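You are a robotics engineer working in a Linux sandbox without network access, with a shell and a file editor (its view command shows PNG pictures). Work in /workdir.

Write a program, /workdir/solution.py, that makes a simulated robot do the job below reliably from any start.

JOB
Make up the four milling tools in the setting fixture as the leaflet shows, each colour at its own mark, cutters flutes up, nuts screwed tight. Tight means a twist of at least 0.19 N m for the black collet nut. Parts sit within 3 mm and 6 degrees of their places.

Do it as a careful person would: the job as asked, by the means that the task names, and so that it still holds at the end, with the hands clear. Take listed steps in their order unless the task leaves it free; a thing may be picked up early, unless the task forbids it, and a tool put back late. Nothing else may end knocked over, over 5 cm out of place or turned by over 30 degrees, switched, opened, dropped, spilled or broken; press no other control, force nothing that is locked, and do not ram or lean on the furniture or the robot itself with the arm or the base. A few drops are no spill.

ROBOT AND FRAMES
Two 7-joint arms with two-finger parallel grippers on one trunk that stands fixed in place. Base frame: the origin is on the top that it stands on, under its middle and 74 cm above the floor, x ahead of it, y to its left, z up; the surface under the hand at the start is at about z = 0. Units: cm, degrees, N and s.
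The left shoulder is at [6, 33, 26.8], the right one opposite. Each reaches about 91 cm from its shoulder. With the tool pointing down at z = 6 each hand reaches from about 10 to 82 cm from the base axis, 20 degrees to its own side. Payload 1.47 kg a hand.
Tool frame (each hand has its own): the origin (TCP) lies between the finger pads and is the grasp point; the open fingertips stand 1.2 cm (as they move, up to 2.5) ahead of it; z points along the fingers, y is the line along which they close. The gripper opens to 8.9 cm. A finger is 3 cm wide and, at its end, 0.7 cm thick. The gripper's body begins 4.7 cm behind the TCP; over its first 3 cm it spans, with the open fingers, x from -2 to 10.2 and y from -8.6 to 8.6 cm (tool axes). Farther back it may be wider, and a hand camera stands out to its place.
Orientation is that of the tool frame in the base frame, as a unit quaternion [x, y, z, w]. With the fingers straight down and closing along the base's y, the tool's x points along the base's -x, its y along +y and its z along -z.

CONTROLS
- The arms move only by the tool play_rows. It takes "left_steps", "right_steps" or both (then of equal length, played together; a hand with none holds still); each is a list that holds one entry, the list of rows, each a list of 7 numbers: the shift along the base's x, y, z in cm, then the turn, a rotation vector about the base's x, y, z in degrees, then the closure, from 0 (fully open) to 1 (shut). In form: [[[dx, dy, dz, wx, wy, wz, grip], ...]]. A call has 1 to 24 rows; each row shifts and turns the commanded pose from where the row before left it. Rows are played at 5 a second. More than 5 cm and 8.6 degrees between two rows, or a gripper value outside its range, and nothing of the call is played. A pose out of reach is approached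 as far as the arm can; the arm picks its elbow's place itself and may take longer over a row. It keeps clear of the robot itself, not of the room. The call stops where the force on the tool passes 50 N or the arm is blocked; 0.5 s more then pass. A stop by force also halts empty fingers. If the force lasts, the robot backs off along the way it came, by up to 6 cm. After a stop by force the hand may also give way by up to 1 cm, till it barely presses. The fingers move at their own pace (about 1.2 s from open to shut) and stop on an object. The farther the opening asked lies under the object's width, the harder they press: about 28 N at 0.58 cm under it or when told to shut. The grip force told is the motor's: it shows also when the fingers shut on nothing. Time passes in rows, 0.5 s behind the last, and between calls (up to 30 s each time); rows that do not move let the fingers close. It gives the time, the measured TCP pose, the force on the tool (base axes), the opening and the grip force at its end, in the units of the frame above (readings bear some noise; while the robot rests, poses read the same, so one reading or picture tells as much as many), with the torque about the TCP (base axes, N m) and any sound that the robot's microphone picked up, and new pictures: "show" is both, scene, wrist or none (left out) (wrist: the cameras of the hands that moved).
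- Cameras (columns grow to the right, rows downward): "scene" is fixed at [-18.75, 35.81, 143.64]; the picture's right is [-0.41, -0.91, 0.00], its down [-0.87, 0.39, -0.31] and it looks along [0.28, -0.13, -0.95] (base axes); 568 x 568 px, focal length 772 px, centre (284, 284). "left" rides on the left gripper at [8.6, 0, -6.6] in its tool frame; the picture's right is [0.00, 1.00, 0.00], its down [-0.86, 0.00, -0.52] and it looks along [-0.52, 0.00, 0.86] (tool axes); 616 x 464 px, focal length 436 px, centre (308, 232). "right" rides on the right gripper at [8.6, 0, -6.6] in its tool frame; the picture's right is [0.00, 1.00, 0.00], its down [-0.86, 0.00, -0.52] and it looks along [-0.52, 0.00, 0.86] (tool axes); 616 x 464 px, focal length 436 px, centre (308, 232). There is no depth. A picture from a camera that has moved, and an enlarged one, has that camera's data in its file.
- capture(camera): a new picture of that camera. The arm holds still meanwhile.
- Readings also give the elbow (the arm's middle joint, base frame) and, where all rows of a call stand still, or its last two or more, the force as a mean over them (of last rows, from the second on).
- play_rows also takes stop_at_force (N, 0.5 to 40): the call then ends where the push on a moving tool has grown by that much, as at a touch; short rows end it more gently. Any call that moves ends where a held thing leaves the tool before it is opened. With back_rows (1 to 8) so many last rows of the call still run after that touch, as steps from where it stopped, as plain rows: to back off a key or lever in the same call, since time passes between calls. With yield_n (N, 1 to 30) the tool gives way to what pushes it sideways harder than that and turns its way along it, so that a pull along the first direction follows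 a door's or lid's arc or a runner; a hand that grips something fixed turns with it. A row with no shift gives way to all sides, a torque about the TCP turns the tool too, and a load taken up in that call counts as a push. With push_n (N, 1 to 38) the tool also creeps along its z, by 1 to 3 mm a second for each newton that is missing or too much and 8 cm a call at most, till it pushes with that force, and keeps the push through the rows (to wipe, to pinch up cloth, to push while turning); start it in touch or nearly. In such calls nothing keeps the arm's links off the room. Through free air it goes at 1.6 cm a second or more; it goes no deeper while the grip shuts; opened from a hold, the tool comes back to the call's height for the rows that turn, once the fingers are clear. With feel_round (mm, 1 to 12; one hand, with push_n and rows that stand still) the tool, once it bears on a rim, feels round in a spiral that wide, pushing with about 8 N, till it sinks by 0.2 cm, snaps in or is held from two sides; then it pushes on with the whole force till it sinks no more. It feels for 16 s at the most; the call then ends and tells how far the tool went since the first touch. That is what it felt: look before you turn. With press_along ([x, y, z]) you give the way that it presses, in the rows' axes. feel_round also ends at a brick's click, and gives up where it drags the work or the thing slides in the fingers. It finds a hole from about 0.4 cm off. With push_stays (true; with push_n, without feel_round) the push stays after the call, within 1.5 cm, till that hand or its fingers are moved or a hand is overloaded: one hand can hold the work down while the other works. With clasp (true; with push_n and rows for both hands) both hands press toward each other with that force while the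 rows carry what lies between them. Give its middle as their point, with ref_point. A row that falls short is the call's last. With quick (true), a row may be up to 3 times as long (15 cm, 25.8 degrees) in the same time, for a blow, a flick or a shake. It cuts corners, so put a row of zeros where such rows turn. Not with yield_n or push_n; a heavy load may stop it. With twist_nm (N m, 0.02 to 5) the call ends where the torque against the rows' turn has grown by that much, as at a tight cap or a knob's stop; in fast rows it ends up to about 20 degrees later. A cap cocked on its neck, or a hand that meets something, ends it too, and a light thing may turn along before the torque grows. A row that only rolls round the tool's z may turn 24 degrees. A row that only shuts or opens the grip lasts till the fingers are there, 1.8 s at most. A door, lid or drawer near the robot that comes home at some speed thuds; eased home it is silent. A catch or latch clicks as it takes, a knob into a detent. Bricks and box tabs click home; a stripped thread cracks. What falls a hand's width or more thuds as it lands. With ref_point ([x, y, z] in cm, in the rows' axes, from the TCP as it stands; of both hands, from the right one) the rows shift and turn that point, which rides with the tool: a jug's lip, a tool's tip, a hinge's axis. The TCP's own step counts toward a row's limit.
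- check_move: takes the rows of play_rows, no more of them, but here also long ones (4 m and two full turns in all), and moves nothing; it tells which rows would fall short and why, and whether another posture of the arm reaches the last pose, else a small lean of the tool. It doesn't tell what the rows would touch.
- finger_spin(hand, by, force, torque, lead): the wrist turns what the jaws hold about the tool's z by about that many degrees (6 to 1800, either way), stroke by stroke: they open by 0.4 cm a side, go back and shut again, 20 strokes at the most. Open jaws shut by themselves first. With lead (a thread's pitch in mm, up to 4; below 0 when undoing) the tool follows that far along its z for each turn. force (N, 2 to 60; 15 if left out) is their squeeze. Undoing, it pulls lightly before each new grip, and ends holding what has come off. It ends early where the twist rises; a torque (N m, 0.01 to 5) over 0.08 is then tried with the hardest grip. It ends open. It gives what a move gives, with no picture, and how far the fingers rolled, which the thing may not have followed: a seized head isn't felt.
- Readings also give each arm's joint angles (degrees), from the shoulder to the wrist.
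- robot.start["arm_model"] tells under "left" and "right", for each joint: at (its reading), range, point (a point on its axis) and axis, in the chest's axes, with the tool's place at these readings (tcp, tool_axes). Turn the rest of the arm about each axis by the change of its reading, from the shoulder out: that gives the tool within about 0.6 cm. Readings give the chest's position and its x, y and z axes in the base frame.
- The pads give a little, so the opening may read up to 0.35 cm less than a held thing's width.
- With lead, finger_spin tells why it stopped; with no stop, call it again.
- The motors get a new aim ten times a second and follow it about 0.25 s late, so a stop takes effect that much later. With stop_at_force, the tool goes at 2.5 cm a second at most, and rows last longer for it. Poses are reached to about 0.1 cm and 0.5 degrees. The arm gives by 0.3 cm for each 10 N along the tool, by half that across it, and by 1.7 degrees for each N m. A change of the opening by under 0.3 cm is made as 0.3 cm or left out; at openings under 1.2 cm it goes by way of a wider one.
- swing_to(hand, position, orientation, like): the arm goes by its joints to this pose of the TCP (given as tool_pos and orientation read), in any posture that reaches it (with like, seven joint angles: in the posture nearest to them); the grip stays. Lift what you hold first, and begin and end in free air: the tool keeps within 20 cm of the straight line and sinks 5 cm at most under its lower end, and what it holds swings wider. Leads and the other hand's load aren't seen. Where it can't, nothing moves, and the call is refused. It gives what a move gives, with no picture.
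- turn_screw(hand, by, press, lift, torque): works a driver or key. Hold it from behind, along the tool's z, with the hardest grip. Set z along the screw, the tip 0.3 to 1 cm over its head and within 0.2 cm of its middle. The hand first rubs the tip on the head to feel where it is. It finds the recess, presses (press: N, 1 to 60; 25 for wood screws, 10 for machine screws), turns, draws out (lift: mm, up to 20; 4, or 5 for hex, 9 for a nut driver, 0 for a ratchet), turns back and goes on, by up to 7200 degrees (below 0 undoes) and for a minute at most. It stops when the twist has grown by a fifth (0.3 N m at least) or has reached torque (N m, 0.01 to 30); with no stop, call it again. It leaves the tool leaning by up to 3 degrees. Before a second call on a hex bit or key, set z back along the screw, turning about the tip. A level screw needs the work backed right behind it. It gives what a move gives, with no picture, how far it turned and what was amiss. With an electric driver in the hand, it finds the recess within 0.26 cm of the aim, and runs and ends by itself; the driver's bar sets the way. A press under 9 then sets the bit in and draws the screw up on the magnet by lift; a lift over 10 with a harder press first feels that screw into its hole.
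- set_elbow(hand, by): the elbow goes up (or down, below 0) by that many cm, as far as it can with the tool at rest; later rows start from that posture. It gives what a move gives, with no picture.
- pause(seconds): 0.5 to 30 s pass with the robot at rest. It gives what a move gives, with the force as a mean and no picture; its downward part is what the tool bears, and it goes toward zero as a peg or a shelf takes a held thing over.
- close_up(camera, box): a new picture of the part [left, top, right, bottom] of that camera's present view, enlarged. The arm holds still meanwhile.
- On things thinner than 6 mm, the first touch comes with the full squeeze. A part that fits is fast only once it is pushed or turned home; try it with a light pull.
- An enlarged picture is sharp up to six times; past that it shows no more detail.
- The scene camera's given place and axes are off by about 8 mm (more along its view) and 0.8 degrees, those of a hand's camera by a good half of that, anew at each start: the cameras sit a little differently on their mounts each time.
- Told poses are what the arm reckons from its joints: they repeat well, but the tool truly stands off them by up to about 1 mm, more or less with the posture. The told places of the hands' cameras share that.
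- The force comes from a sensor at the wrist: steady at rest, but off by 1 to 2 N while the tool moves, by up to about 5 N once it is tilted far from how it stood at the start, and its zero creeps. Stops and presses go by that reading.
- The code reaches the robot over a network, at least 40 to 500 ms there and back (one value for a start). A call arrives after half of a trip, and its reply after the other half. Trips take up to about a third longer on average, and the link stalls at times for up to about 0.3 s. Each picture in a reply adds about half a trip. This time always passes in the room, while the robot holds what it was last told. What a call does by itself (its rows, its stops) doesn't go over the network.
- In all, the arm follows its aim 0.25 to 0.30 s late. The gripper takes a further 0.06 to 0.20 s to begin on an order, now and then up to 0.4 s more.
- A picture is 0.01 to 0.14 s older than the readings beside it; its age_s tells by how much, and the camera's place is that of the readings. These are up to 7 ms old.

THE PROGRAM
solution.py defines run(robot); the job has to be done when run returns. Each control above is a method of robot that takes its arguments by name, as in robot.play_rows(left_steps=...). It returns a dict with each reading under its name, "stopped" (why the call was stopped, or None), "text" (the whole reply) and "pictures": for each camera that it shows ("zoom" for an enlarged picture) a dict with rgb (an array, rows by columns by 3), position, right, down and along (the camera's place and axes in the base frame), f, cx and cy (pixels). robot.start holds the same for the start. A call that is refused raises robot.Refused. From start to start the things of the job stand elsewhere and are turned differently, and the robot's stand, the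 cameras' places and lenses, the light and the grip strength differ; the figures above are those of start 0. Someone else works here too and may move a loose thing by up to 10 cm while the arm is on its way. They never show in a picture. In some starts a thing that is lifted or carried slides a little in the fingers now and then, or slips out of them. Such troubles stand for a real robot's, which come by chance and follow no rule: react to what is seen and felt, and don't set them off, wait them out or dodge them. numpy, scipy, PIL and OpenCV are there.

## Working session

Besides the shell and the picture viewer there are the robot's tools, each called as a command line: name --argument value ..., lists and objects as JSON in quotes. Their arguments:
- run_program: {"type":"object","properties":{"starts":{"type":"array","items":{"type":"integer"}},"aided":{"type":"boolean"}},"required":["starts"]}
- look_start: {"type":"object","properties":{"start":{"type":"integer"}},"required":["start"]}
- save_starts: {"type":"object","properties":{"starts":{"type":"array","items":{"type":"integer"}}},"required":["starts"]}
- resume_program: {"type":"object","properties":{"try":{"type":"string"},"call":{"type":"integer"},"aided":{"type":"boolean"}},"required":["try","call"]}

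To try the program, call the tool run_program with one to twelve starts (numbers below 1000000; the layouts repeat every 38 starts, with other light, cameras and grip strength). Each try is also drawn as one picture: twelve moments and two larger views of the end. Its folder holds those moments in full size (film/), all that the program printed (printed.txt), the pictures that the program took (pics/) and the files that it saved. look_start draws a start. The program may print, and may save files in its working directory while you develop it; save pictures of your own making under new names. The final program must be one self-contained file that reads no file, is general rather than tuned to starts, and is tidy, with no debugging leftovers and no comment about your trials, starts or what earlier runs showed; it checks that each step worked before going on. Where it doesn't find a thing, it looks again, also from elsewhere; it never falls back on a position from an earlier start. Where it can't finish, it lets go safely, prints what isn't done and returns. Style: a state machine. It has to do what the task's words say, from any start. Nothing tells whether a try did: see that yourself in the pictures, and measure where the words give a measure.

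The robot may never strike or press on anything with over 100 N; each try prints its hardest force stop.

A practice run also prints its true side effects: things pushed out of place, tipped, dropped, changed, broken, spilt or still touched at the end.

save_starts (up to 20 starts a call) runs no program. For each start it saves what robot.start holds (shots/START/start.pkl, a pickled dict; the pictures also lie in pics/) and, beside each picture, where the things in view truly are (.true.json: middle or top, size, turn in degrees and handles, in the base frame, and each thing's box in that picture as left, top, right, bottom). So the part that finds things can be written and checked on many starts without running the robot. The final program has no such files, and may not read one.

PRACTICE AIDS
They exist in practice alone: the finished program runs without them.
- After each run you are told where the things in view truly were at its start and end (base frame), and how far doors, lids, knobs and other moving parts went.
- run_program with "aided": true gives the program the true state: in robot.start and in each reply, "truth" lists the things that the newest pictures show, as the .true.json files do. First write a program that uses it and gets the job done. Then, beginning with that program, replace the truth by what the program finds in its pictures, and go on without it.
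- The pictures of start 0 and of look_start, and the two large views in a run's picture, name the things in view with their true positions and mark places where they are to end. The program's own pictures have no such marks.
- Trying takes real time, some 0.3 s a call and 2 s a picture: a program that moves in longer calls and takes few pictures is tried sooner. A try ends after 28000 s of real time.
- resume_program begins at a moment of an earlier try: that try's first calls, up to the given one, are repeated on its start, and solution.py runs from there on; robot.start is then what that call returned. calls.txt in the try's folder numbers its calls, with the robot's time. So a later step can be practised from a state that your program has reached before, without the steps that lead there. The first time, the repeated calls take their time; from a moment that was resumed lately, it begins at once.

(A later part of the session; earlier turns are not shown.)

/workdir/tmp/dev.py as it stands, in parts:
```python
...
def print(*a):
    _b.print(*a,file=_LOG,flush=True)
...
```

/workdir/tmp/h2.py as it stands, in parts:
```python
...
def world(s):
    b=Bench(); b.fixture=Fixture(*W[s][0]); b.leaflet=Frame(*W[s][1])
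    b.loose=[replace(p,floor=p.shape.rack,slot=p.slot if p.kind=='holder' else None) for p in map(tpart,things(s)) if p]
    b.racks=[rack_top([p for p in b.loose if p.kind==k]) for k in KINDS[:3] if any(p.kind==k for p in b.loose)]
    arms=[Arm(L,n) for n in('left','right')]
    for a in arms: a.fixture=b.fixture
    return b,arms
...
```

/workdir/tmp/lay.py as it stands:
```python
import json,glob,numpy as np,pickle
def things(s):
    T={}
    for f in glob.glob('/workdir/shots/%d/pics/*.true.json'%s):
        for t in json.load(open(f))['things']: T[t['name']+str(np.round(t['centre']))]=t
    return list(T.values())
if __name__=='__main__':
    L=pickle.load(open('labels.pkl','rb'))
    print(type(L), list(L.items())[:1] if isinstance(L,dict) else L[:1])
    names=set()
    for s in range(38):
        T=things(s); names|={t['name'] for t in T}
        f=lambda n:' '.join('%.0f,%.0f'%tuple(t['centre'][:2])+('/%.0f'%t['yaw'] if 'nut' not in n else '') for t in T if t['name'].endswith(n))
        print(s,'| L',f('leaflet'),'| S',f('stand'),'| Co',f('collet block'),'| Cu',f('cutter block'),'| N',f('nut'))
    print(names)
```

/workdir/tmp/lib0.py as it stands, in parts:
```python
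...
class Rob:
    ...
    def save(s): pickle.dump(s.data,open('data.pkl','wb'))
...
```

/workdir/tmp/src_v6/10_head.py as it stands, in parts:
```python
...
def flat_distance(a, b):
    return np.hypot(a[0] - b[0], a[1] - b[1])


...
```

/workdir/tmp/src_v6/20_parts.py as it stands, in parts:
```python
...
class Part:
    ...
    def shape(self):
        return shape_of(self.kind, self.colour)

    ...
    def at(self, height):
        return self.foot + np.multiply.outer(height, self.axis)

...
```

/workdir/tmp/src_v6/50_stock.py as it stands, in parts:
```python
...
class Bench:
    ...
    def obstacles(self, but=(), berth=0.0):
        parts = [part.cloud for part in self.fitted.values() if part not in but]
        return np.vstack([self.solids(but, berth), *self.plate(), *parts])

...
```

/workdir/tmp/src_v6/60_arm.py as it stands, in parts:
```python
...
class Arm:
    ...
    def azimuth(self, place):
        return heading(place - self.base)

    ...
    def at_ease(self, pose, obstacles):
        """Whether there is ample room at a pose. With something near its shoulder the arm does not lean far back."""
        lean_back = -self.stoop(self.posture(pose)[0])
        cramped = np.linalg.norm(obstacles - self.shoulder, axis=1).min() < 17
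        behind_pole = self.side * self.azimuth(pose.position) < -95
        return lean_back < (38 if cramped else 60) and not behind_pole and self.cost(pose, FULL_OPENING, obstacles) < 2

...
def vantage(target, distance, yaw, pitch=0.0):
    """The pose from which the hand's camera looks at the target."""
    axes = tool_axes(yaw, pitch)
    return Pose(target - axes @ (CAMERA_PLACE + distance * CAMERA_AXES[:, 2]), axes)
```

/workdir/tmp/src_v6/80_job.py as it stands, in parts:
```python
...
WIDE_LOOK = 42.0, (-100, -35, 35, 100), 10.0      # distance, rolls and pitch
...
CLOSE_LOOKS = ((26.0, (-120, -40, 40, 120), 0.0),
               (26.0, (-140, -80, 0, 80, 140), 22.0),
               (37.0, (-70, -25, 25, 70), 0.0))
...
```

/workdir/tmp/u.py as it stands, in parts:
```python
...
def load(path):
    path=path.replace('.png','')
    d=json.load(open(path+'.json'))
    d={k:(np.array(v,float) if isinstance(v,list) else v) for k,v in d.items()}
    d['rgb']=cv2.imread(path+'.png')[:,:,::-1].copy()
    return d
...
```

```bash
cd /workdir; grep -n -i "left the\|leaves\|slip" runs/056_start618/calls.txt | head; wc -l runs/056_start618/calls.txt; cat tmp/build.sh; cat tmp/dev.py; cat tmp/h2.py
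```

```text
681 runs/056_start618/calls.txt
#!/bin/bash
# build.sh final | dev [extra patch files]
cd /workdir
if [ "$1" = final ]; then cat src/*.py | grep -v '# DEV$' > solution.py
else shift; cat src/*.py tmp/dev.py "$@" > solution.py; fi
python3 -m py_compile solution.py && wc -l solution.py; rm -rf __pycache__


# ---------------------------------------------------------------- DEV HARNESS
import pickle as _pickle, time as _time, builtins as _b, traceback as _tb
_LOG=open('log.txt','w')
def print(*a):
    _b.print(*a,file=_LOG,flush=True)
_T0=[_time.time(),4000]
class _Spy:
    def __init__(s,r):
        s._r=r; s.Refused=r.Refused; s.start=r.start; s.calls=[]; s.truth={}; s._keep('start',{},r.start)
    def _keep(s,name,k,r):
        q=dict(r)
        q['pictures']={c:dict(p,rgb=cv2.imencode('.png',p['rgb'],[cv2.IMWRITE_PNG_COMPRESSION,1])[1]) for c,p in r.get('pictures',{}).items()}
        s.calls.append((name,k,q))
        if r.get('pictures'): s.truth=r.get('truth')
        j=globals().get('_JOB')
        if j:
            tp=lambda p:p and (p.kind,p.colour,p.foot,p.axis,p.slot)
            q['ctx']=dict(state=[f.name for f in _tb.extract_stack() if f.name.upper() in State.__members__ or f.name in('calibrate_arm','find_fixture')],kind=j.kind,colour=j.colour,arm=j.arm.name,part=tp(j.plan and j.plan.grip.part),held=tp(j.arm.held),fitted={k:tp(p) for k,p in j.bench.fitted.items()},loose=[tp(p) for p in j.bench.loose])
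    def __getattr__(s,name):
        def f(**k):
            if _time.time()-_T0[0]>_T0[1]: raise RuntimeError('DEV watchdog')
            try: r=getattr(s._r,name)(**k)
            except s.Refused as e:
                s.calls.append((name,k,{'refused':str(e)})); print('  #%d REFUSED'%(len(s.calls)-1),name,e); raise
            s._keep(name,k,r); n=len(s.calls)-1
            g=lambda v:','.join('%g'%x for x in v)
            h=k.get('hand') or ('left' if 'left_steps' in k else 'right')
            if 'time_s' in r:
                ex=[l[:160] for l in r['text'].split('\n') if not l.startswith(('left_','right_','chest','time_s','head pan')) and 'allow' not in l and 'so far' not in l]
                print('  #%d'%n,name if name!='play_rows' else len(k[h+'_steps'][0]),h[0],r['time_s'],g(r[h+'_tool_pos']),'yp %.1f,%.1f'%attitude(Rotation.from_quat(r[h+'_orientation']).as_matrix())[:2],'F',g(r[h+'_force']),'Tz',r[h+'_ft_torque'][2],'w',r[h+'_width'],r[h+'_gripper_force'],'j',g(np.round(r[h+'_joint angles'])),*ex)
            else: print('  #%d'%n,name,k.get('camera',''),r['text'][:200] if name=='check_move' else '')
            return r
        return f
_init=Job.__init__
def _init2(s,r): _init(s,r); globals()['_JOB']=s
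Job.__init__=_init2
_after=Job.after
def _after2(s,state,trouble):
    r=_after(s,state,trouble)
    if 'truth' in _SPY.start:
        for t in _SPY.capture(camera='scene').get('truth',[]):
            if s.kind and t['name'].endswith(s.kind) and t['name'].split()[0] in (s.colour,'black'): print(' truth',t['name'],t['centre'],t['yaw'],t['tilt'])
    return r
Job.after=_after2
_run=run
def run(robot):
    spy=_Spy(robot); t0=_T0[0]=_time.time(); c0=_time.process_time()
    globals()['_SPY']=spy
    try: _run(spy)
    except BaseException:
        print(_tb.format_exc()[-1500:]); print("CRASH")
    finally:
        fr=lambda f:f and (f.origin,f.yaw)
        spy.calls[0][2]['cal']=dict({a.name:(a.camera.mount,a.camera.gains,fr(a.fixture)) for a in _JOB.arms},leaflet=fr(_JOB.bench.leaflet))
        _pickle.dump(spy.calls,open('calls.pkl','wb')); print('REAL %.0f CPU %.0f'%(_time.time()-t0,_time.process_time()-c0))
        for l in [l for l in open('log.txt') if not l.startswith(' ')][-6:]: _b.print(l[:160],end='')
from lib import *
from lay import things
import sys,os,re
class L: latest={'chest position':[0,0,26.8]}
W=pickle.load(open('worlds.pkl','rb')) if os.path.exists('worlds.pkl') else {}
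for d in sorted(glob.glob('../runs/*'),reverse=True):
    s=int(d.split('start')[1])%38
    if s in W or not os.path.exists(d+'/calls.pkl'): continue
    try: cal=calls(os.path.basename(d))[0][2].get('cal')
    except Exception: continue
    if cal and cal.get('leaflet') and cal['left'][2]: W[s]=(cal['left'][2],cal['leaflet'])
pickle.dump(W,open('worlds.pkl','wb'))
def world(s):
    b=Bench(); b.fixture=Fixture(*W[s][0]); b.leaflet=Frame(*W[s][1])
    b.loose=[replace(p,floor=p.shape.rack,slot=p.slot if p.kind=='holder' else None) for p in map(tpart,things(s)) if p]
    b.racks=[rack_top([p for p in b.loose if p.kind==k]) for k in KINDS[:3] if any(p.kind==k for p in b.loose)]
    arms=[Arm(L,n) for n in('left','right')]
    for a in arms: a.fixture=b.fixture
    return b,arms
if __name__=='__main__':
  print(len(W),sorted(set(range(38))-set(W)))
  for s in sorted(W):
    b,arms=world(s); o='%2d'%s
    for k,c in product(KINDS,COLOURS):
        st=seat(b.fixture,k,c); P=sorted([p for p in b.loose if (p.kind,p.colour)==(k,st.colour)],key=lambda p:flat_distance(p.foot,st.foot))
        if P:
            D=sorted(Planner(arms,b,P[0],c).direct(P[0]),key=lambda q:q.cost); b.forget(P[0])
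            if not D: o+=' %s%s NONE'%(c[0],k[:2])
            elif D[0].cost>3: q=D[0]; o+=' %s%s %s %.0f r%.0f %.0f/%.0f>%.0f;'%(c[0],k[:2],q.arm.name[0],q.cost,flat_distance(P[0].foot,q.arm.base),wrap(q.grip.yaw-q.arm.azimuth(P[0].foot)),q.grip.pitch,wrap(attitude(q.put)[0]-q.arm.azimuth(st.foot)))
        b.fitted[k,c]=st
        if k=='nut':
            w=min(free_sweep(a,b,c) for a in arms)
            if w[2]-w[1]<150: o+=' SWEEP %s %.0f'%(c[0],w[2]-w[1])
    print(o,flush=True)
```

```bash
cd /workdir; head -5 runs/056_start618/calls.txt | cut -c1-200; ls runs/056_start618/pics | head -8; cat runs/056_start618/pics/$(ls runs/056_start618/pics | grep json | tail -1); cat > tmp/x1.py <<'E'
import json,glob,numpy as np
P=np.array([18.2,30.2,4.0])
for f in sorted(glob.glob('/workdir/runs/056_start618/pics/*.json')):
    j=json.load(open(f)); 
    k=j
    pos=np.array(k['position']); r=np.array(k['right']); d=np.array(k['down']); a=np.array(k.get('along',k.get('looks')))
    v=P-pos; z=v@a
    u=k['cx']+k['f']*(v@r)/z; w=k['cy']+k['f']*(v@d)/z
    t=-pos[2]/a[2]; g=pos+t*a
    print(f.split('/')[-1][:-5],pos.round().astype(int),'->',g[:2].round().astype(int),'px %d %d'%(u,w) if z>0 and 0<u<616 and 0<w<464 else '')
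E
python3 tmp/x1.py | sed -n 55,150p
```

```text
1 1.0 s play_rows
2 6.5 s play_rows
3 7.6 s play_rows
4 8.6 s play_rows
5 14.1 s play_rows
000_left.json
000_left.png
000_right.json
000_right.png
000_scene.json
000_scene.png
009_left.json
009_left.png
{"position": [28.09, 0.55, 30.7], "right": [-0.4291, 0.9033, 0.0055], "down": [0.7739, 0.3644, 0.5179], "along": [0.4658, 0.2266, -0.8554], "f": 435.7, "cx": 308.0, "cy": 232.0, "age_s": 0.031}211_left [30 52 19] -> [17 41] px 465 346
212_left [30 52 14] -> [20 44] px 492 432
217_left [ 41 -22  29] -> [27 -1] px 239 435
223_left [ 41 -22  29] -> [28  0] px 241 434
227_left [30 37 18] -> [ 8 33] px 421 169
228_left [30 37 12] -> [15 34] px 444 269
233_left [ 43 -13  28] -> [21 14] px 240 334
236_left [ 43 -13  28] -> [21 14] px 244 334
239_right [  9 -11  41] -> [59  1] 
248_left [ 42 -13  27] -> [21 14] px 243 335
251_left [31 45 18] -> [11 36] px 464 241
253_left [31 45 13] -> [16 38] px 487 330
258_left [44 -3 28] -> [19 21] px 250 300
263_left [44 -3 27] -> [19 21] px 249 304
269_left [27 36 16] -> [ 3 21] px 310 86
270_left [28 36 11] -> [11 26] px 304 214
276_left [28 36 21] -> [-5 15] 
281_right [34 35 39] -> [22 25] px 235 246
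283_right [36 19 39] -> [22 25] px 273 305
288_left [37 53 39] -> [22 50] px 505 323
290_left [25 65 39] -> [22 50] px 298 427
292_left [48 40 39] -> [48 25] 
294_left [62 31 39] -> [48 25] px 150 458
296_left [59 14 39] -> [48 25] px 471 455
299_left [43 11 39] -> [48 25] 
301_left [26  7 30] -> [42 16] 
303_left [42  0 30] -> [36 18] px 448 410
305_left [51 15 30] -> [33 13] px 88 370
307_left [38 27 30] -> [38  8] 
311_left [34 13 34] -> [39 13] 
313_left [36 10 34] -> [38 15] 
316_left [41 11 34] -> [36 14] 
318_left [40 16 34] -> [37 12] 
320_left [36 17 34] -> [38 12] 
324_left [ 7 -4 39] -> [22  0] 
326_left [ 20 -15  39] -> [22  0] 
328_left [35 -7 39] -> [22  0] px 66 409
331_left [34  9 39] -> [22  0] 
334_left [51 35 39] -> [48 50] 
336_left [63 46 39] -> [48 50] px 546 455
338_left [57 63 39] -> [48 50] 
340_left [40 63 39] -> [48 50] 
342_left [55 13 39] -> [48  0] 
344_left [63 -1 39] -> [48  0] 
346_left [ 52 -15  39] -> [48  0] 
348_left [ 37 -10  39] -> [48  0] 
350_left [24  8 28] -> [39 16] 
353_left [40  2 28] -> [34 18] px 442 419
355_left [49 16 28] -> [32 14] px 87 375
357_left [36 28 28] -> [35 11] 
361_left [ 34 -35  39] -> [ 22 -25] 
363_left [ 36 -19  39] -> [ 22 -25] 
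371_right [ 42 -11  39] -> [ 48 -25] 
373_right [ 58 -14  39] -> [ 48 -25] 
375_right [ 62 -31  39] -> [ 48 -25] 
377_right [ 48 -40  39] -> [ 48 -25] 
379_right [ 24 -65  39] -> [ 22 -50] 
381_right [ 37 -53  39] -> [ 22 -50] 
383_right [ 51 -35  39] -> [ 48 -50] 
385_right [ 63 -47  39] -> [ 48 -50] 
387_right [ 56 -63  39] -> [ 48 -50] 
389_right [ 40 -63  39] -> [ 48 -50] 
397_left [22 -9 14] -> [36  8] 
400_left [50 -9 14] -> [36  8] px 302 401
402_left [55 -3 14] -> [36  8] px 208 401
404_left [58  4 14] -> [36  8] px 111 388
406_left [58 12 14] -> [36  8] 
412_right [50  9 14] -> [36 -8] 
414_right [55  3 14] -> [36 -8] 
416_right [58 -4 14] -> [36 -8] 
418_right [ 57 -12  14] -> [36 -8] 
420_right [ 55 -19  14] -> [36 -8] px 110 414
422_right [ 55 -19  22] -> [26 -2] px 124 353
426_left [24  7 37] -> [44 18] 
428_left [40  1 38] -> [33 22] px 422 346
430_left [49 15 37] -> [27 12] px 120 307
432_left [37 27 38] -> [36  4] 
436_left [26  2 39] -> [36 14] px 584 247
438_left [42 -1 39] -> [36 13] px 404 439
440_left [51 14 39] -> [36 13] px 138 401
442_left [42 27 39] -> [36 14] px 26 154
446_left [24  7 26] -> [38 14] 
449_left [40  1 26] -> [35 16] px 451 445
451_left [49 15 26] -> [33 13] px 72 401
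453_left [37 27 26] -> [36 11] 
459_left [43 11 39] -> [48 25] 
461_left [59 14 39] -> [48 25] px 470 456
463_left [62 31 39] -> [48 25] px 151 461
465_left [48 40 39] -> [48 25] 
469_left [26  7 31] -> [42 16] 
471_left [42  1 31] -> [36 18] px 447 405
473_left [51 16 31] -> [33 13] px 90 368
475_left [38 27 31] -> [38  8] 
483_right [34 35 39] -> [22 25] px 232 246
485_right [36 18 39] -> [22 25] px 276 304
490_right [37 10 39] -> [48  0] 
```

```bash
cd /workdir; python3 - <<'E'
from PIL import Image
d='runs/056_start618/pics/'
ims=[Image.open(d+n+'.png').convert('RGB') for n in ('269_left','276_left','281_right','283_right')]
W=Image.new('RGB',(1232,928))
for i,m in enumerate(ims): W.paste(m,(616*(i%2),464*(i//2)))
W.save('tmp/v.png')
E
cat src/30_vision.py | sed -n 1,430p | grep -n "^def \|^class \|    def "
```

```text
9:class Camera:
12:    def __init__(self):
17:class View:
20:    def __init__(self, picture, camera, tcp, opening):
28:    def refresh(self):
33:    def remount(self, mount):
37:    def project(self, points):
41:    def project_edge(self, points, tangents):
46:    def ray(self, pixel):
49:    def on_level(self, pixel, z):
53:    def scale_at(self, point):
57:    def blank(self):
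60:    def fill(self, canvas, points, value):
67:    def smooth(self):
71:    def grain(self):
77:    def mask(self, name):
96:    def without(self, bodies, parts=()):
107:    def read(self, name, points):
111:    def blobs(self, name, least=6, bridge=3):
118:def pick(image, pixels):
124:def sample(image, pixels):
129:class Edges:
136:    def __init__(self, view, points, tangents, drawn, seen, reach):
156:    def misses(self, points):
161:def solve(misses, start, spread, tolerance):
163:    def residuals(x):
169:def climb(score, start, steps, halvings):
189:def draw_paint(view, part):
205:def overlap(view, part, reach):
222:    def cut(image, margin):
240:def bare_outline(view, part, others):
250:def part_edges(view, part, reach, others):
254:def likeness(view, part, motions=np.zeros((1, 6)), others=()):
272:def best_motion(views, part, motions, others=()):
282:def level_shifts(reach, spacing=0.1):
286:def sightings(views, kind, colour):
301:def best_pose(views, rivals, freedom=np.ones(6), basis=np.eye(3)):
319:def find_pose(views, kind, colour, point):
330:def find_held(views, held, hold):
341:def fit_part(views, part, spread, basis=np.eye(3), others=(), reaches=(3, 2, 1.5)):
346:    def motion(x):
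349:    def carry(points, x):
363:def evidence(views, part, reach=0.5):
373:def seeds(view, kind, colour):
387:def find_stored(views, kind, colour, allowed):
400:def distinct(scored, apart):
409:def find_slot(views, holder):
```

View /workdir/tmp/v.png

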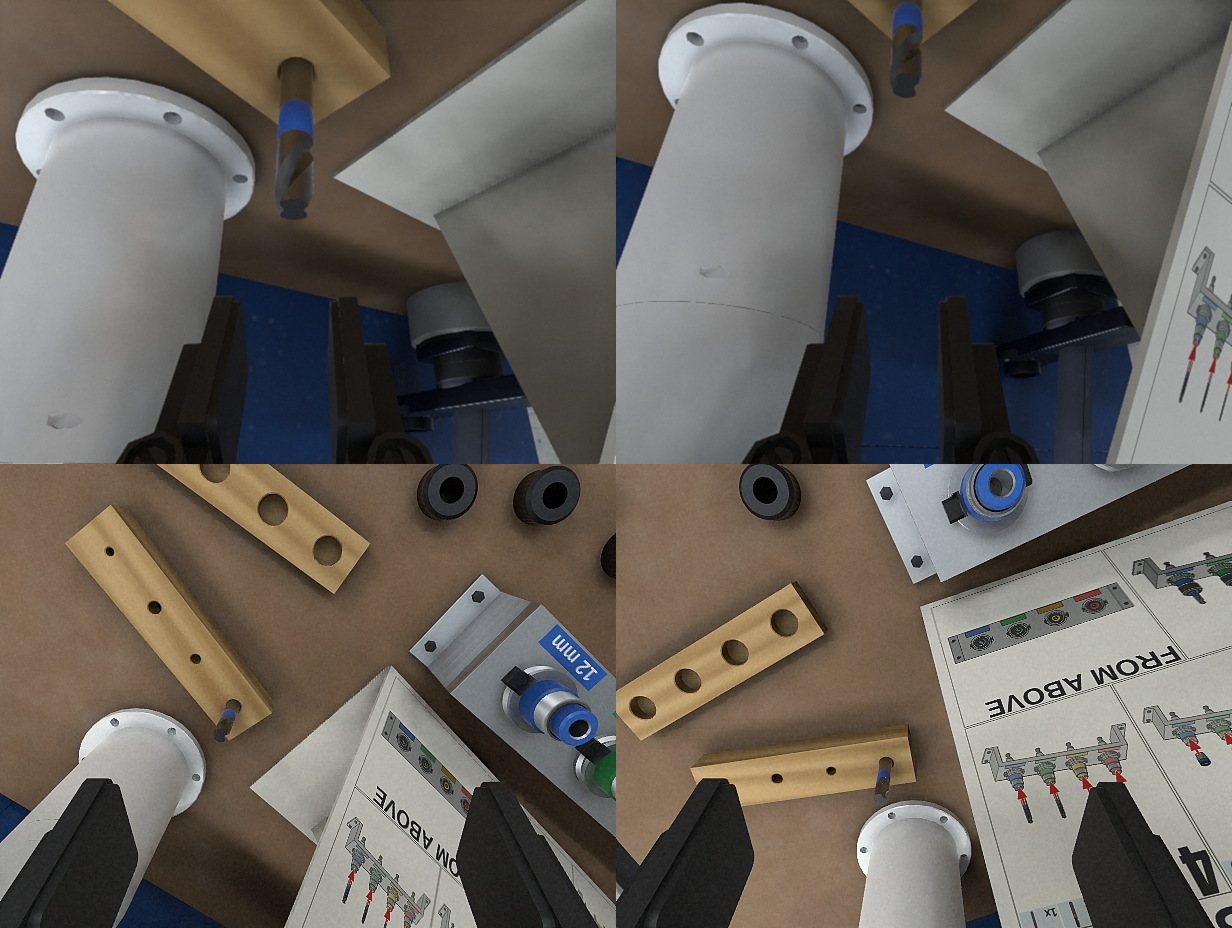

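```bash
cd /workdir; sed -n 9,32p src/30_vision.py; sed -n 254,408p src/30_vision.py; cat tmp/lib.py
```

```text
class Camera:
    """What is learnt about a hand camera: its offset on the mount and its colour cast."""

    def __init__(self):
        self.mount = np.zeros(6)
        self.gains = np.ones(3, np.float32)


class View:
    """A picture of a hand camera together with the pose of that hand."""

    def __init__(self, picture, camera, tcp, opening):
        self.rgb, self.camera, self.opening = picture["rgb"], camera, opening
        self.focal, self.centre = picture["f"], np.array([picture["cx"], picture["cy"]])
        told = np.column_stack([picture[key] for key in ("right", "down", "along")])
        self.pose = Pose(tcp, Rotation.from_matrix(told).as_matrix() @ CAMERA_AXES.T)
        self.size = np.array(self.rgb.shape[1::-1])
        self.refresh()

    def refresh(self):
        """Takes over the camera's present calibration."""
        self.remount(self.camera.mount)
        self._masks = {}

def likeness(view, part, motions=np.zeros((1, 6)), others=()):
    """For each motion of the part, how well edges and paint in the view follow its outline (up to 1)."""
    points, tangents = bare_outline(view, part, others)
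    pixels, normals = view.project_edge(points, tangents)
    drawn, seen = draw_paint(view, part), view.mask(part.colour)
    side = pick(drawn, pixels + 1.6 * normals) - pick(drawn, pixels - 1.6 * normals)
    turns = Rotation.from_rotvec(-motions[:, 3:], degrees=True).as_matrix()
    moved = (points - part.middle) @ turns + part.middle + motions[:, None, :3]
    pixels, normals = view.project_edge(moved, tangents @ turns)
    free, grain = pick(view.mask("free"), pixels), sample(view.grain, pixels)
    cosine, sine = normals.transpose(2, 0, 1)
    edge = grain[..., 0] * (cosine ** 2 - sine ** 2) + grain[..., 1] * 2 * sine * cosine
    paint = (pick(seen, pixels + 2.5 * normals) - pick(seen, pixels - 2.5 * normals)) * side
    edge = (edge * free).sum(axis=1) / np.maximum(free.sum(axis=1), len(side) / 2)
    paint = (paint * free).sum(axis=1) / np.maximum(free @ abs(side), 1 + abs(side).sum() / 2)
    return 0.6 * edge + 0.4 * paint


def best_motion(views, part, motions, others=()):
    """The likeness and the part after that one of the motions which suits the views best.

    A motion is a shift and a rotation vector about the part's middle.
    """
    scores = np.sqrt(np.mean([np.maximum(likeness(view, part, motions, others), 0) ** 2 for view in views], axis=0))
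    best = motions[scores.argmax()]
    return scores.max(), part.moved(best[:3], turn(best[3:]), part.middle)


def level_shifts(reach, spacing=0.1):
    return np.pad(box_points((-reach, reach), (-reach, reach), (0, 0), spacing)[::2], ((0, 0), (0, 3)))


def sightings(views, kind, colour):
    """Points where lines of sight to that paint meet, as (number of views, point), the surest first."""
    rays = [unit(np.reshape([view.ray(pixel) for pixel in seeds(view, kind, colour)], (-1, 3))) for view in views]
    heights, slack, found = np.arange(-0.8, 17, 0.15), 0.3 + 0.4 * shape_of(kind, colour).radius, []
    for view, own in zip(views, rays):
        for ray in own:
            points = view.eye + np.outer((heights - view.eye[2]) / min(ray[2], -0.05), ray)
            support = -abs(heights - 1.2) / 80
            for other, its in zip(views, rays):
                gaps = np.linalg.norm(np.cross((points - other.eye)[:, None], its), axis=2)
                support += np.exp(-(gaps.min(axis=1, initial=99) / slack) ** 2)
            found.append((support.max(), points[support.argmax()]))
    return sorted(found, key=lambda pair: -pair[0])


def best_pose(views, rivals, freedom=np.ones(6), basis=np.eye(3)):
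    """Refines rival poses of a part and gives the best with its likeness.

    freedom tells how freely it shifts along and turns about the axes of basis.
    """
    scatter = ((np.random.default_rng(0).normal(size=(120, 6)) * freedom).reshape(-1, 3) @ basis.T).reshape(-1, 6)
    scatter[0] = 0
    shift = 0.1 + 0.15 * rivals[0].shape.width / 2
    stages = ([(shift, 0), (0, 8)], 12), ([(shift, 0), (0, 6), (shift / 2, 2)], 4), ([(shift / 2, 4), (0.05, 2)], 4)
    for spreads, keep in stages:
        for spread in spreads:
            scored = [best_motion(views, part, scatter * np.repeat(spread, 3)) for part in rivals]
            rivals = [part for _, part in sorted(scored, key=lambda pair: -pair[0])]
        rivals = rivals[:keep]
    fitted = [fit_part(views, part, np.repeat((0.3, 5), 3) * freedom, basis) for part in rivals]
    return max((best_motion(views, part, scatter[:1]) for part in fitted), key=lambda pair: pair[0])


def find_pose(views, kind, colour, point):
    """The pose of a part that lies anyhow, with its paint near the point."""
    middle = np.mean(shape_of(kind, colour).painted)
    axes = [turn(tilt * direction(yaw)) @ UP
            for tilt, count in ((0, 1), (28, 6), (56, 12), (85, 20), (115, 12), (180, 1))
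            for yaw in np.arange(count) * 360 / count]
    return best_pose(views, [Part(kind, colour, point + lift * UP - middle * axis, axis)
                             for axis in axes
                             for lift in ((-0.8, 0.0, 0.8, 1.6) if abs(axis[2]) > 0.99 else (0.0,))])[1]


def find_held(views, held, hold):
    """The part in the fingers of the first view's hand, where it may have slid or swung about the height hold."""
    pose = views[0].pose
    part = pose.to_base(held)
    rivals = [part.moved(-slide * UP, turn(swing * pose.axes[:, 1]), part.at(hold))
              for swing in range(-96, 97, 12) for slide in (0.0, 0.7)]
    alike, found = best_pose(views, rivals, np.array([1, 0.1, 1, 0.1, 1, 0.1]), pose.axes)
    print(" held", part, np.round([likeness(v, part)[0] for v in views], 2), np.round([likeness(v, found)[0] for v in views], 2), (pose.to_tool(found).foot - held.foot).round(2), round(angle_between(part.axis, found.axis), 1), found.at(found.shape.length / 2).round(2), round(found.tilt, 1))  # DEV
    return pose.to_tool(found) if alike > PRESENT else held


def fit_part(views, part, spread, basis=np.eye(3), others=(), reaches=(3, 2, 1.5)):
    """Lays the part's outline on the edges in the views.

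    spread tells how far it may shift along and turn about the axes of basis. The others may hide some of it.
    """
    def motion(x):
        return basis @ x[:3], turn(basis @ x[3:]), part.middle

    def carry(points, x):
        shift, rotation, pivot = motion(x)
        return (points - pivot) @ rotation.T + pivot + shift

    x = np.zeros(6)
    for reach in reaches:
        shift, rotation, pivot = motion(x)
        edges = [part_edges(view, part.moved(*motion(x)), reach, others) for view in views]
        homes = [(e.points - pivot - shift) @ rotation + pivot for e in edges]
        x = solve(lambda x: np.concatenate([e.misses(carry(home, x)) for e, home in zip(edges, homes)]),
                  x, np.array(spread, float), reach / 3)
    return part.moved(*motion(x))


def evidence(views, part, reach=0.5):
    """How strongly the views together speak for the part, and its mean place in those that show it."""
    results = [(agreement, moved) for agreement, moved in (overlap(view, part, reach) for view in views)
               if agreement is not None]
    good = [moved.foot for agreement, moved in results if agreement > 0.3]
    if good:
        part = part.moved(np.median(good, axis=0) - part.foot)
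    return sum(max(agreement - 0.25, -0.08) for agreement, _ in results), part


def seeds(view, kind, colour):
    """Pixels at which the view might show such a part."""
    if kind != "nut":
        widest = 1.4 + 2.2 * shape_of(kind, colour).radius
        return [centre for centre, area in view.blobs(colour)
                if area ** 0.5 < widest * view.scale_at(view.on_level(centre, 9.0))]
    closed = cv2.morphologyEx(view.mask("black"), cv2.MORPH_CLOSE, np.ones((9, 9)))
    depth = cv2.distanceTransform(closed, cv2.DIST_L2, 5)
    peaks = ((depth == cv2.dilate(depth, np.ones((25, 25)))) & (depth > 5)).astype(np.uint8)
    centres = cv2.connectedComponentsWithStats(peaks)[3][1:] + 0.5
    return [centre for centre in centres
            if 0.6 < pick(depth, centre) / view.scale_at(view.on_level(centre, 1.5)) < 3.2]


def find_stored(views, kind, colour, allowed):
    """Upright parts of that kind and colour at their storage height, as (evidence, part), the surest first."""
    shape, guesses = shape_of(kind, colour), []
    for view in views:
        for pixel in seeds(view, kind, colour):
            place = view.on_level(pixel, shape.stored + np.mean(shape.painted))
            if allowed(place):
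                agreement, guess = overlap(view, upright(kind, colour, place, shape.stored, shape.rack), shape.radius)
                if agreement is not None and agreement > (0.6 if kind == "nut" else 0.3):
                    guesses.append((agreement, guess))
    return distinct([evidence(views, guess) for _, guess in distinct(guesses, 0.5)[:14]], 3.0)


def distinct(scored, apart):
    """Of (score, part) pairs that stand close together, only the best."""
    kept = []
    for score, part in sorted(scored, key=lambda pair: -pair[0]):
        if all(flat_distance(part.middle, other.middle) > apart for _, other in kept):
            kept.append((score, part))
    return kept


import glob as _g
for _f in sorted(_g.glob('/workdir/src/*.py')): exec(compile(open(_f).read(),_f,'exec'))
from rl import *
from montage import montage
import time
np.set_printoptions(suppress=True,linewidth=170,precision=2)
def tpart(t):
    n=t['name'].split(); k=n[-1]; c=n[0]
    if k not in KINDS: return None
    p=upright(k,c,t['centre'],t["centre"][2]-shape_of(k,c).length/2,0.)
    return replace(p,slot=direction(float(t['yaw'])))
def overlay(v,parts,scale=1,crop=None):
    im=cv2.resize(v.rgb[...,::-1],None,fx=scale,fy=scale,interpolation=cv2.INTER_CUBIC)
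    for p in parts:
        for q in v.project(p.outline(v.eye)[0] if isinstance(p,Part) else p)*scale-.5: cv2.circle(im,tuple(np.round(np.clip(q,-999,9999)*8).astype(int)),5,(255,0,255),-1,cv2.LINE_AA,3)
    if crop: im=cv2.getRectSubPix(im,(crop,crop),tuple(float(a) for a in v.project(parts[0].middle)*scale))
    return im
def P(t): return t and Part(*t)
def views(run):
    "list of dict(n,name,view,ctx,truth parts,r)"
    C=calls(run); cal=C[0][2]['cal']; cams={}; out=[]
    for a in ('left','right'):
        cams[a]=Camera(); cams[a].mount,cams[a].gains=cal[a][:2]
    for n,(name,k,r) in enumerate(C):
        for c,p in r.get('pictures',{}).items():
            if n and c in cams and 'time_s' in r:
                x=dict(r['ctx'],n=n,r=r,cam=c,run=run,fixture=cal[c][2] and Fixture(*cal[c][2]),leaflet=cal['leaflet'] and Frame(*cal['leaflet']))
                x['view']=View(dec(p),cams[c],np.array(r[c+'_tool_pos']),r[c+'_width'])
                x['state']=x['state'][-1] if x['state'] else ''
                x['part']=P(x['part']); x['held']=P(x['held']); x['fitted']={k:P(v) for k,v in x['fitted'].items()}; x['loose']=[P(v) for v in x['loose']]
                x['truth']=[p for p in map(tpart,r.get('truth') or []) if p]
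                out.append(x)
    return out
def crop(v,point,half,size=240,mask=None,parts=(),text=''):
    c=v.project(point); h=half*v.scale_at(point); k=size/(2*h)
    M=np.array([[k,0,size/2-k*(c[0]-.5)-.5],[0,k,size/2-k*(c[1]-.5)-.5]])
    im=cv2.warpAffine(np.ascontiguousarray(v.rgb[...,::-1]),M,(size,size),flags=cv2.INTER_CUBIC)
    if mask:
        m=cv2.warpAffine(v.mask(mask),M,(size,size),flags=cv2.INTER_NEAREST)
        cv2.drawContours(im,cv2.findContours(m,cv2.RETR_LIST,cv2.CHAIN_APPROX_NONE)[0],-1,(255,255,0),1)
    for p in parts:
        for q in (v.project(p.outline(v.eye)[0])-c)*k+size/2-.5: cv2.circle(im,tuple(np.round(np.clip(q,-999,9999)*8).astype(int)),4,(255,0,255),-1,cv2.LINE_AA,3)
    cv2.putText(im,text,(2,12),0,.42,(0,0,0),3); cv2.putText(im,text,(2,12),0,.42,(255,255,255),1)
    return im
```

```bash
cd /workdir/tmp; cat > x2.py <<'E'
from h2 import *
# for every layout: how many close looks are at ease for each stored part
bad=0
for s in sorted(W):
    b,arms=world(s); near=b.obstacles(); o=''
    for p in b.loose:
        pt=p.at(np.mean(p.shape.painted))
        n=[[sum(a.at_ease(vantage(pt,d,a.azimuth(pt)+r,pi),near) for r in rolls) for d,rolls,pi in CLOSE_LOOKS+(WIDE_LOOK,)] for a in arms]
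        if np.sum(np.array(n)[:,:3])<3: o+=' %s %s r%.0f %s;'%(p,pt.round(),min(flat_distance(pt,a.base) for a in arms),n); bad+=1
    if o: print(s,o)
print(bad)
E
python3 x2.py
```

```text
10  yellow cutter [20. 35.  5.] r14 [[np.int64(0), np.int64(0), np.int64(0), np.int64(0)], [np.int64(0), 0, 0, 0]]; blue cutter [18. 30.  5.] r13 [[np.int64(0), np.int64(0), np.int64(0), np.int64(0)], [np.int64(0), 0, 0, 0]];
35  black nut [  8. -21.   1.] r12 [[np.int64(0), 0, np.int64(0), np.int64(0)], [np.int64(0), np.int64(0), np.int64(2), np.int64(2)]];
3
```

```bash
cd /workdir; grep -n -A3 "def standing\|def upright" src/*.py; sed -n 1,215p src/70_plan.py
```

```text
src/20_parts.py:94:    def standing(self):
src/20_parts.py-95-        return self.tilt < 12
src/20_parts.py-96-
src/20_parts.py-97-    @cached_property
--
src/20_parts.py:156:def upright(kind, colour, place, z, floor):
src/20_parts.py-157-    return Part(kind, colour, np.array([place[0], place[1], z], float), UP, floor=floor)
src/20_parts.py-158-
src/20_parts.py-159-


# ---------------------------------------------------------------- planning a transfer

THREAD_DEPTH, THREAD_PITCH = 0.45, 0.15
YAWS, BANKS = np.arange(0.0, 360.0, 15.0), (0, -14, 14, -25, 25)
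HOVER = 2.0             # of a held part's foot over the entry


@dataclass(frozen=True, eq=False)
class Grip:
    """The ends of the pads on a part, at the height hold along it."""
    part: Part
    hold: float
    yaw: float
    pitch: float = 0.0
    bank: float = 0.0
    offset: float = 0.0     # of the part from the middle of the pads, toward the camera's side
    aslant: bool = False    # whether the hand comes along its fingers, or else from above
    flipped: bool = False   # whether the arm flips for it

    @cached_property
    def axes(self):
        return tool_axes(self.yaw, self.pitch, self.bank)

    @cached_property
    def skew(self):
        """The angle between the part and the pads; at 90 degrees it is gripped by its ends."""
        return 0.0 if self.part.standing else abs(angle_between(self.part.axis, self.axes[:, 1]) - 90)

    @property
    def endwise(self):
        return self.skew > 50

    def width_at(self, skew):
        shape, (cosine, sine, _) = self.part.shape, direction(min(skew, 89.0))
        across = 2 * shape.radius_at(self.hold + np.array([-0.6, 0, 0.6])).max()
        along = min(2 * max(self.hold, shape.length - self.hold), (3 + across * sine) / cosine)
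        return across * cosine + along * sine

    @cached_property
    def width(self):
        """Of the part where the fingers first meet it."""
        return self.width_at(self.skew)

    @cached_property
    def shut(self):
        """The opening once they hold it."""
        return self.part.shape.length if self.skew > 80 else self.width_at(0.0)

    @property
    def opening(self):
        return min(self.width + (1.2 if self.part.standing else 0.6 + self.width / 10), FULL_OPENING)

    @property
    def sinking(self):
        """How far the fingertips go down as they close."""
        return (fingertip_lead(self.opening) - fingertip_lead(self.shut)) * self.axes[2, 2]

    @cached_property
    def depth(self):
        """How far the pads reach past the part's middle; its floor limits that."""
        bank = np.radians(abs(self.bank))
        room = self.part.at(self.hold)[2] - self.part.floor - 0.08 - (self.opening / 2 + 0.7) * np.sin(bank)
        return min(0.55 if self.part.standing else 1.3, room / np.cos(bank))

    @property
    def bite(self):
        """The depth where the pads meet the part; one that lies askew may get wedged under a sloping edge of theirs."""
        skew, pitch, slope = np.radians([self.skew, self.pitch, wrap(self.pitch, 90)])
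        wedged = self.skew < 83 and np.sin(skew) > max(0.6 * abs(np.tan(slope)), 0.12)
        return self.depth - wedged * 2.5 * abs(np.sin(pitch)) - fingertip_lead(self.shut) + fingertip_lead(self.width)

    @cached_property
    def secure(self):
        least_bite = 0.1 + 0.1 * self.part.shape.width
        return abs(self.pitch) < 95 and self.width < FULL_OPENING - 0.7 and self.bite >= least_bite

    @cached_property
    def pose(self):
        lead, pitch = fingertip_lead(self.shut), np.radians(self.pitch)
        aside = self.offset * max(np.cos(2 * pitch), 0) - np.clip(1.4 * pitch, -0.5, 0.5)
        down, pinch = np.array([-np.sin(pitch), 0, np.cos(pitch)]), np.array([np.clip(aside, -1, 1), 0, lead - 1])
        pinch += down * (abs(down) @ [1.5, 0, lead] - down @ pinch - self.depth)
        return Pose(self.part.at(self.hold) - self.axes @ pinch, self.axes)

    @property
    def over(self):
        """The pose with the fingertips well over the part."""
        if self.aslant:
            return self.pose.moved(-RUN_IN * self.axes[:, 2])
        return self.pose.raised(self.part.cloud[:, 2].max() - self.part.at(self.hold)[2] + self.depth + 2.8)

    @property
    def lifted(self):
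        """The pose with the part free of its place."""
        return self.over if self.aslant else self.pose.raised(0.5 + lift_out(self.part))

    @cached_property
    def held(self):
        """The part in the tool frame; unless it is gripped by its ends, the pads set it square."""
        part = self.pose.to_tool(replace(self.part, floor=0.0))
        if self.endwise:
            return part
        return part.moved(0.0, turn_onto(part.axis, part.axis * [1, 0, 1]), part.at(self.hold))


def lean(part, yaw):
    """The angle by which a part's top leans toward yaw."""
    return np.degrees(np.arctan2(part.axis @ direction(yaw), part.axis[2]))


def lift_out(part):
    """How far a part is lifted to be free of what it stands in."""
    return max(part.floor - part.cloud[:, 2].min(), 0) + 1.0


def seat(fixture, kind, colour):
    """The part of that kind as it stands when it has been put in at that colour's station."""
    paint = "black" if kind == "nut" else colour
    part = upright(kind, paint, fixture.hole(colour), shape_of(kind, colour).seated, PLATE_TOP)
    return replace(part, slot=direction(fixture.yaw + 90)) if kind == "holder" else part


def plunge(seated):
    """How far the hand goes down from hovering to seating."""
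    return seated.shape.entry + HOVER - seated.foot[2]


def bring(axes, held, goal):
    """The pose, turned much as the given axes are, in which the held part lies as the goal does."""
    pose = Pose(np.zeros(3), axes)
    part = pose.to_base(held)
    rotation = turn_onto(part.axis, goal.axis)
    if goal.slot is not None and part.slot is not None:
        twist = wrap(heading(goal.slot) - heading(rotation @ part.slot), 180)
        rotation = turn(UP * twist * (abs(twist) < 20)) @ rotation
    return pose.moved(goal.foot - part.foot, rotation, part.foot)


@dataclass(frozen=True, eq=False)
class Plan:
    """Which arm takes a part in which grip, and the axes of its hand where it puts it."""
    cost: float
    arm: Arm
    grip: Grip
    put: np.ndarray
    stopover: Part = None   # the part as it is laid on the bench, if it needs a new grip to get to its station

    def kinship(self, other):
        """How much the two plans have in common, from 0 to 5."""
        alike = [turn_angle(self.grip.axes, other.grip.axes) < 32, turn_angle(self.put, other.put) < 32]
        return (self.arm is other.arm and self.grip.flipped == other.grip.flipped) * (1 + 2 * sum(alike))

    def hover(self, held, goal):
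        return bring(self.put, held, goal).raised(3.0 if self.stopover else plunge(goal))


class Planner:
    """Finds the ways to take a part to its station."""

    def __init__(self, arms, bench, part, colour):
        self.arms, self.bench, self.part = arms, bench, part
        self.seats = {arm: seat(arm.fixture, part.kind, colour) for arm in arms}
        self.obstacles, self.round_seat = (bench.obstacles(but) for but in ([part], [part, *bench.stack(colour)]))
        self.solids, self.way_out = bench.solids([part]), bench.way_out(part)
        self.ridge = self.solids[self.solids[:, 2] > SHEET_HEIGHT - 4]
        self.sunk = lift_out(part) > 1.3
        self.by_plate = not self.sunk and bench.way_out(part, 3.5).any()
        self.by_base = not self.sunk and flat_distance(ARM_BASES.T, part.middle).min() < 13
        self.square_grips, self.onward = cache(self.square_grips), cache(self.onward)

    def tightness(self, arm, grip):
        """The cost of getting the hand to the grip, and away with the part."""
        shifts = [0.0, self.way_out] if grip.part is self.part and self.way_out.any() else [0.0]
        checks = [(grip.pose, self.round_seat if grip.part is self.seats[arm] else self.obstacles)]
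        if grip.aslant:
            checks = [(grip.pose, self.solids, self.obstacles), (grip.over, self.obstacles)]
        cost = 0.0
        for shift, (pose, *things) in product(shifts, checks):
            if cost < np.inf:
                cost += arm.cost(pose.moved(shift), grip.opening, *things, flipped=grip.flipped)
        return cost

    def rated(self, arm, grips):
        """Those of the grips that the arm can take, as (cost, grip), the best first."""
        found = []
        if flat_distance(self.part.middle, arm.base) < 24:
            grips = grips + [replace(grip, flipped=True) for grip in grips if grip.part is self.part]
        for grip in (grip for grip in grips if grip.secure):
            cost = self.tightness(arm, grip)
            if grip.part is self.part and (self.by_base or (self.by_plate and cost == np.inf)):
                grip = replace(grip, aslant=True)
                cost = self.tightness(arm, grip)
            if cost < np.inf and clearances(grip.pose, body_boxes(grip.opening)[1:], grip.part.cloud).min() > 0.3:
                cost += abs(grip.pitch) / 20 + abs(grip.bank) / 8
                if not grip.flipped:
                    cost += arm.strain(grip.pose.raised(8.0), grip.opening) / 2 + arm.nearness(grip.pose, self.ridge)
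                found += [(cost, grip)] if cost < np.inf else []
        return sorted(found, key=lambda pair: pair[0])

    def square_grips(self, arm, part, slant):
        """The rated grips that close squarely across the part, with that angle between the fingers and its axis."""
        if abs(part.axis[2]) < 0.978:
            yaws, banks = heading(part.axis) + np.array([0.0, 180.0]), BANKS if part is self.part else BANKS[:1]
        else:
            yaws, banks = YAWS + heading(part.foot - arm.base if part.slot is None else part.slot), BANKS[:1]
        hold = part.shape.hold if part.standing else part.shape.holds[0]
        return self.rated(arm, [Grip(part, hold, yaw, wrap(slant - lean(part, yaw)), bank)
                                for yaw in yaws for bank in banks])

    def pair_up(self, arm, takes, puts):
        """For each grip at the start, the plan with the best grip at the station."""
        def extra(take, put):
            first, last = (wrap(grip.yaw - arm.azimuth(grip.part.foot)) for grip in (take, put))
```

```bash
cd /workdir; grep -n -A32 "^def calibrate" src/40_bench.py; cat tmp/rl.py; cat tmp/ed.py; cat tmp/p_chaos.py; python3 tmp/x1.py | sed -n 1,32p
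```

```text
104:def calibrate(camera, views, fixture):
105-    """Fits the camera's mount and the fixture's pose to views of the empty fixture.
106-
107-    Gives the fixture as this arm reckons it, and the share of its edges that fit.
108-    """
109-    spread = np.array([0.6, 0.6, 0.6, 0.7, 0.7, 0.7, 3.0, 3.0, 0.001, 5.0])
110-    fixture = replace(fixture, origin=np.append(fixture.origin[:2], PLATE_TOP))
111-
112-    def placed(x):
113-        for view in views:
114-            view.remount(x[:6])
115-        return fixture.changed(x[6:])
116-
117-    def mark_misses(x):
118-        guess = placed(x)
119-        return np.ravel([view.project(guess.to_base(Fixture.mark_offset(colour))) - pixel
120-                         for view, colour, pixel in marks])
121-
122-    def edge_misses(x):
123-        guess = placed(x)
124-        return np.concatenate([e.misses(guess.to_base(local)) for e, local in edges])
125-
126-    marks = [(view, colour, pixel) for view in views for colour, pixel in find_marks(view)[1].items()]
127-    x = solve(mark_misses, np.zeros(10), spread, 12.0)
128-    for reach in (10, 6, 3, 3, 2, 1.5):
129-        guess = placed(x)
130-        edges = [(e, guess.to_local(e.points)) for view in views for e in guess.edges(view, reach)]
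131-        x = solve(edge_misses, x, spread, reach / 3)
132-    share = (abs(edge_misses(x)) < 1.0).sum() / max(sum(e.expected for e, _ in edges), 200)
133-    camera.mount, fixture = x[:6], placed(x)
134-    camera.gains = plate_balance(views, fixture)
135-    for view in views:
136-        view.refresh()
import pickle, glob, cv2, numpy as np
def calls(run):
    d=sorted(glob.glob('/workdir/runs/'+run))[-1]
    C=pickle.load(open(d+'/calls.pkl','rb'))
    return C
def dec(p): return dict(p,rgb=cv2.imdecode(p['rgb'],1)) if p['rgb'].ndim<3 else p
def shots(run):
    "yield (call no, arm, picture, last readings, truth)"
    last=None
    for n,(name,k,r) in enumerate(calls(run)):
        if 'time_s' in r: last=r
        for c,p in r.get('pictures',{}).items():
            if n: yield n,k.get('camera',c),dec(p),last,r.get('truth')
def sub(name,*pairs):
    import glob
    f=glob.glob('/workdir/src/%s*'%name)[0]; s=open(f).read()
    for a,b in zip(pairs[::2],pairs[1::2]):
        assert s.count(a)==1,(name,s.count(a),a[:80])
        s=s.replace(a,b)
    open(f,'w').write(s)
def between(name,start,end,new):
    import glob
    f=glob.glob('/workdir/src/%s*'%name)[0]; s=open(f).read()
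    assert s.count(start)==1,(start,s.count(start))
    i=s.index(start); j=s.index(end,i) if end else len(s)
    open(f,'w').write(s[:i]+new+s[j:])
# dev only: opens the fingers at a random moment of the carry
_RNG=np.random.default_rng(); _LEFT=dict(holder=2,collet=3,cutter=4,nut=2); _T0[1]=4500
_carry=Job.carry
def carry(s):
    if s.tries[s.step]>1 or _RNG.random()>_LEFT[s.kind]/(4-COLOURS.index(s.colour)): return _carry(s)
    _LEFT[s.kind]-=1; arm=s.arm; rows=[]
    for step in arm.steps(arm.route(s.plan.hover(arm.held,s.plan.stopover or s.seat),s.bench.obstacles(berth=BERTH),held=arm.held)):
        count=int(max(np.linalg.norm(step[:3])/4.8,np.linalg.norm(step[3:])/8.5))+1; rows+=[step/count]*count
    rows=(rows+[STILL]*3)[:24]; k=_RNG.integers(1,len(rows)); rows=rows[:k+3]
    arm.opening=arm.width+1.0
    a=arm.arguments(rows)
    for r in a[arm.name+'_steps'][0][:k]: r[6]=1.0
    arm.held=None; arm.link.latest=_SPY.play_rows(**a)
    raise PartLost('CHAOS %s'%s.seat)
Job.carry=carry
def screw(s): s.tight.add(s.colour); return State.CHOOSE
#Job.screw=screw
000_left [30  3 39] -> [54  3] 
000_right [ 22 -25  36] -> [ 44 -25] 
000_scene [110  84 101] -> [34 -9] px 456 330
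009_left [40  0 46] -> [24  0] px 28 294
015_left [50  0 45] -> [33  0] px 45 361
017_left [20 56 41] -> [34 35] px 147 212
020_left [52 53 41] -> [34 36] px 245 356
022_left [54 21 41] -> [34 35] px 423 321
025_left [24 13 41] -> [34 35] px 443 145
030_right [50  1 45] -> [33  1] px 50 364
032_right [ 20 -55  41] -> [ 34 -35] 
035_right [ 52 -51  41] -> [ 34 -35] 
037_right [ 54 -20  41] -> [ 34 -35] 
040_right [ 23 -12  41] -> [ 34 -35] 
042_right [26  5 26] -> [40 -1] 
045_right [43  9 26] -> [33 -3] 
047_right [41 -9 26] -> [33  5] 
058_left [26 -4 26] -> [40  2] 
060_left [43 -8 26] -> [33  4] 
062_left [41 10 26] -> [34 -4] 
071_right [ 43 -48  25] -> [ 33 -37] 
073_right [ 43 -48  19] -> [ 35 -40] 
078_right [36 -5 29] -> [ 36 -22] 
084_right [36 -5 25] -> [ 36 -20] 
088_right [ 50 -32  25] -> [ 43 -45] 
089_right [ 50 -32  19] -> [ 45 -42] 
094_right [36  4 29] -> [ 36 -14] 
101_right [36  4 25] -> [ 36 -11] 
106_right [ 43 -34  25] -> [ 29 -32] 
107_right [ 43 -34  19] -> [ 32 -33] 
112_right [36 13 29] -> [36 -5] 
114_left [63 12 38] -> [17 -1] px 53 207
```

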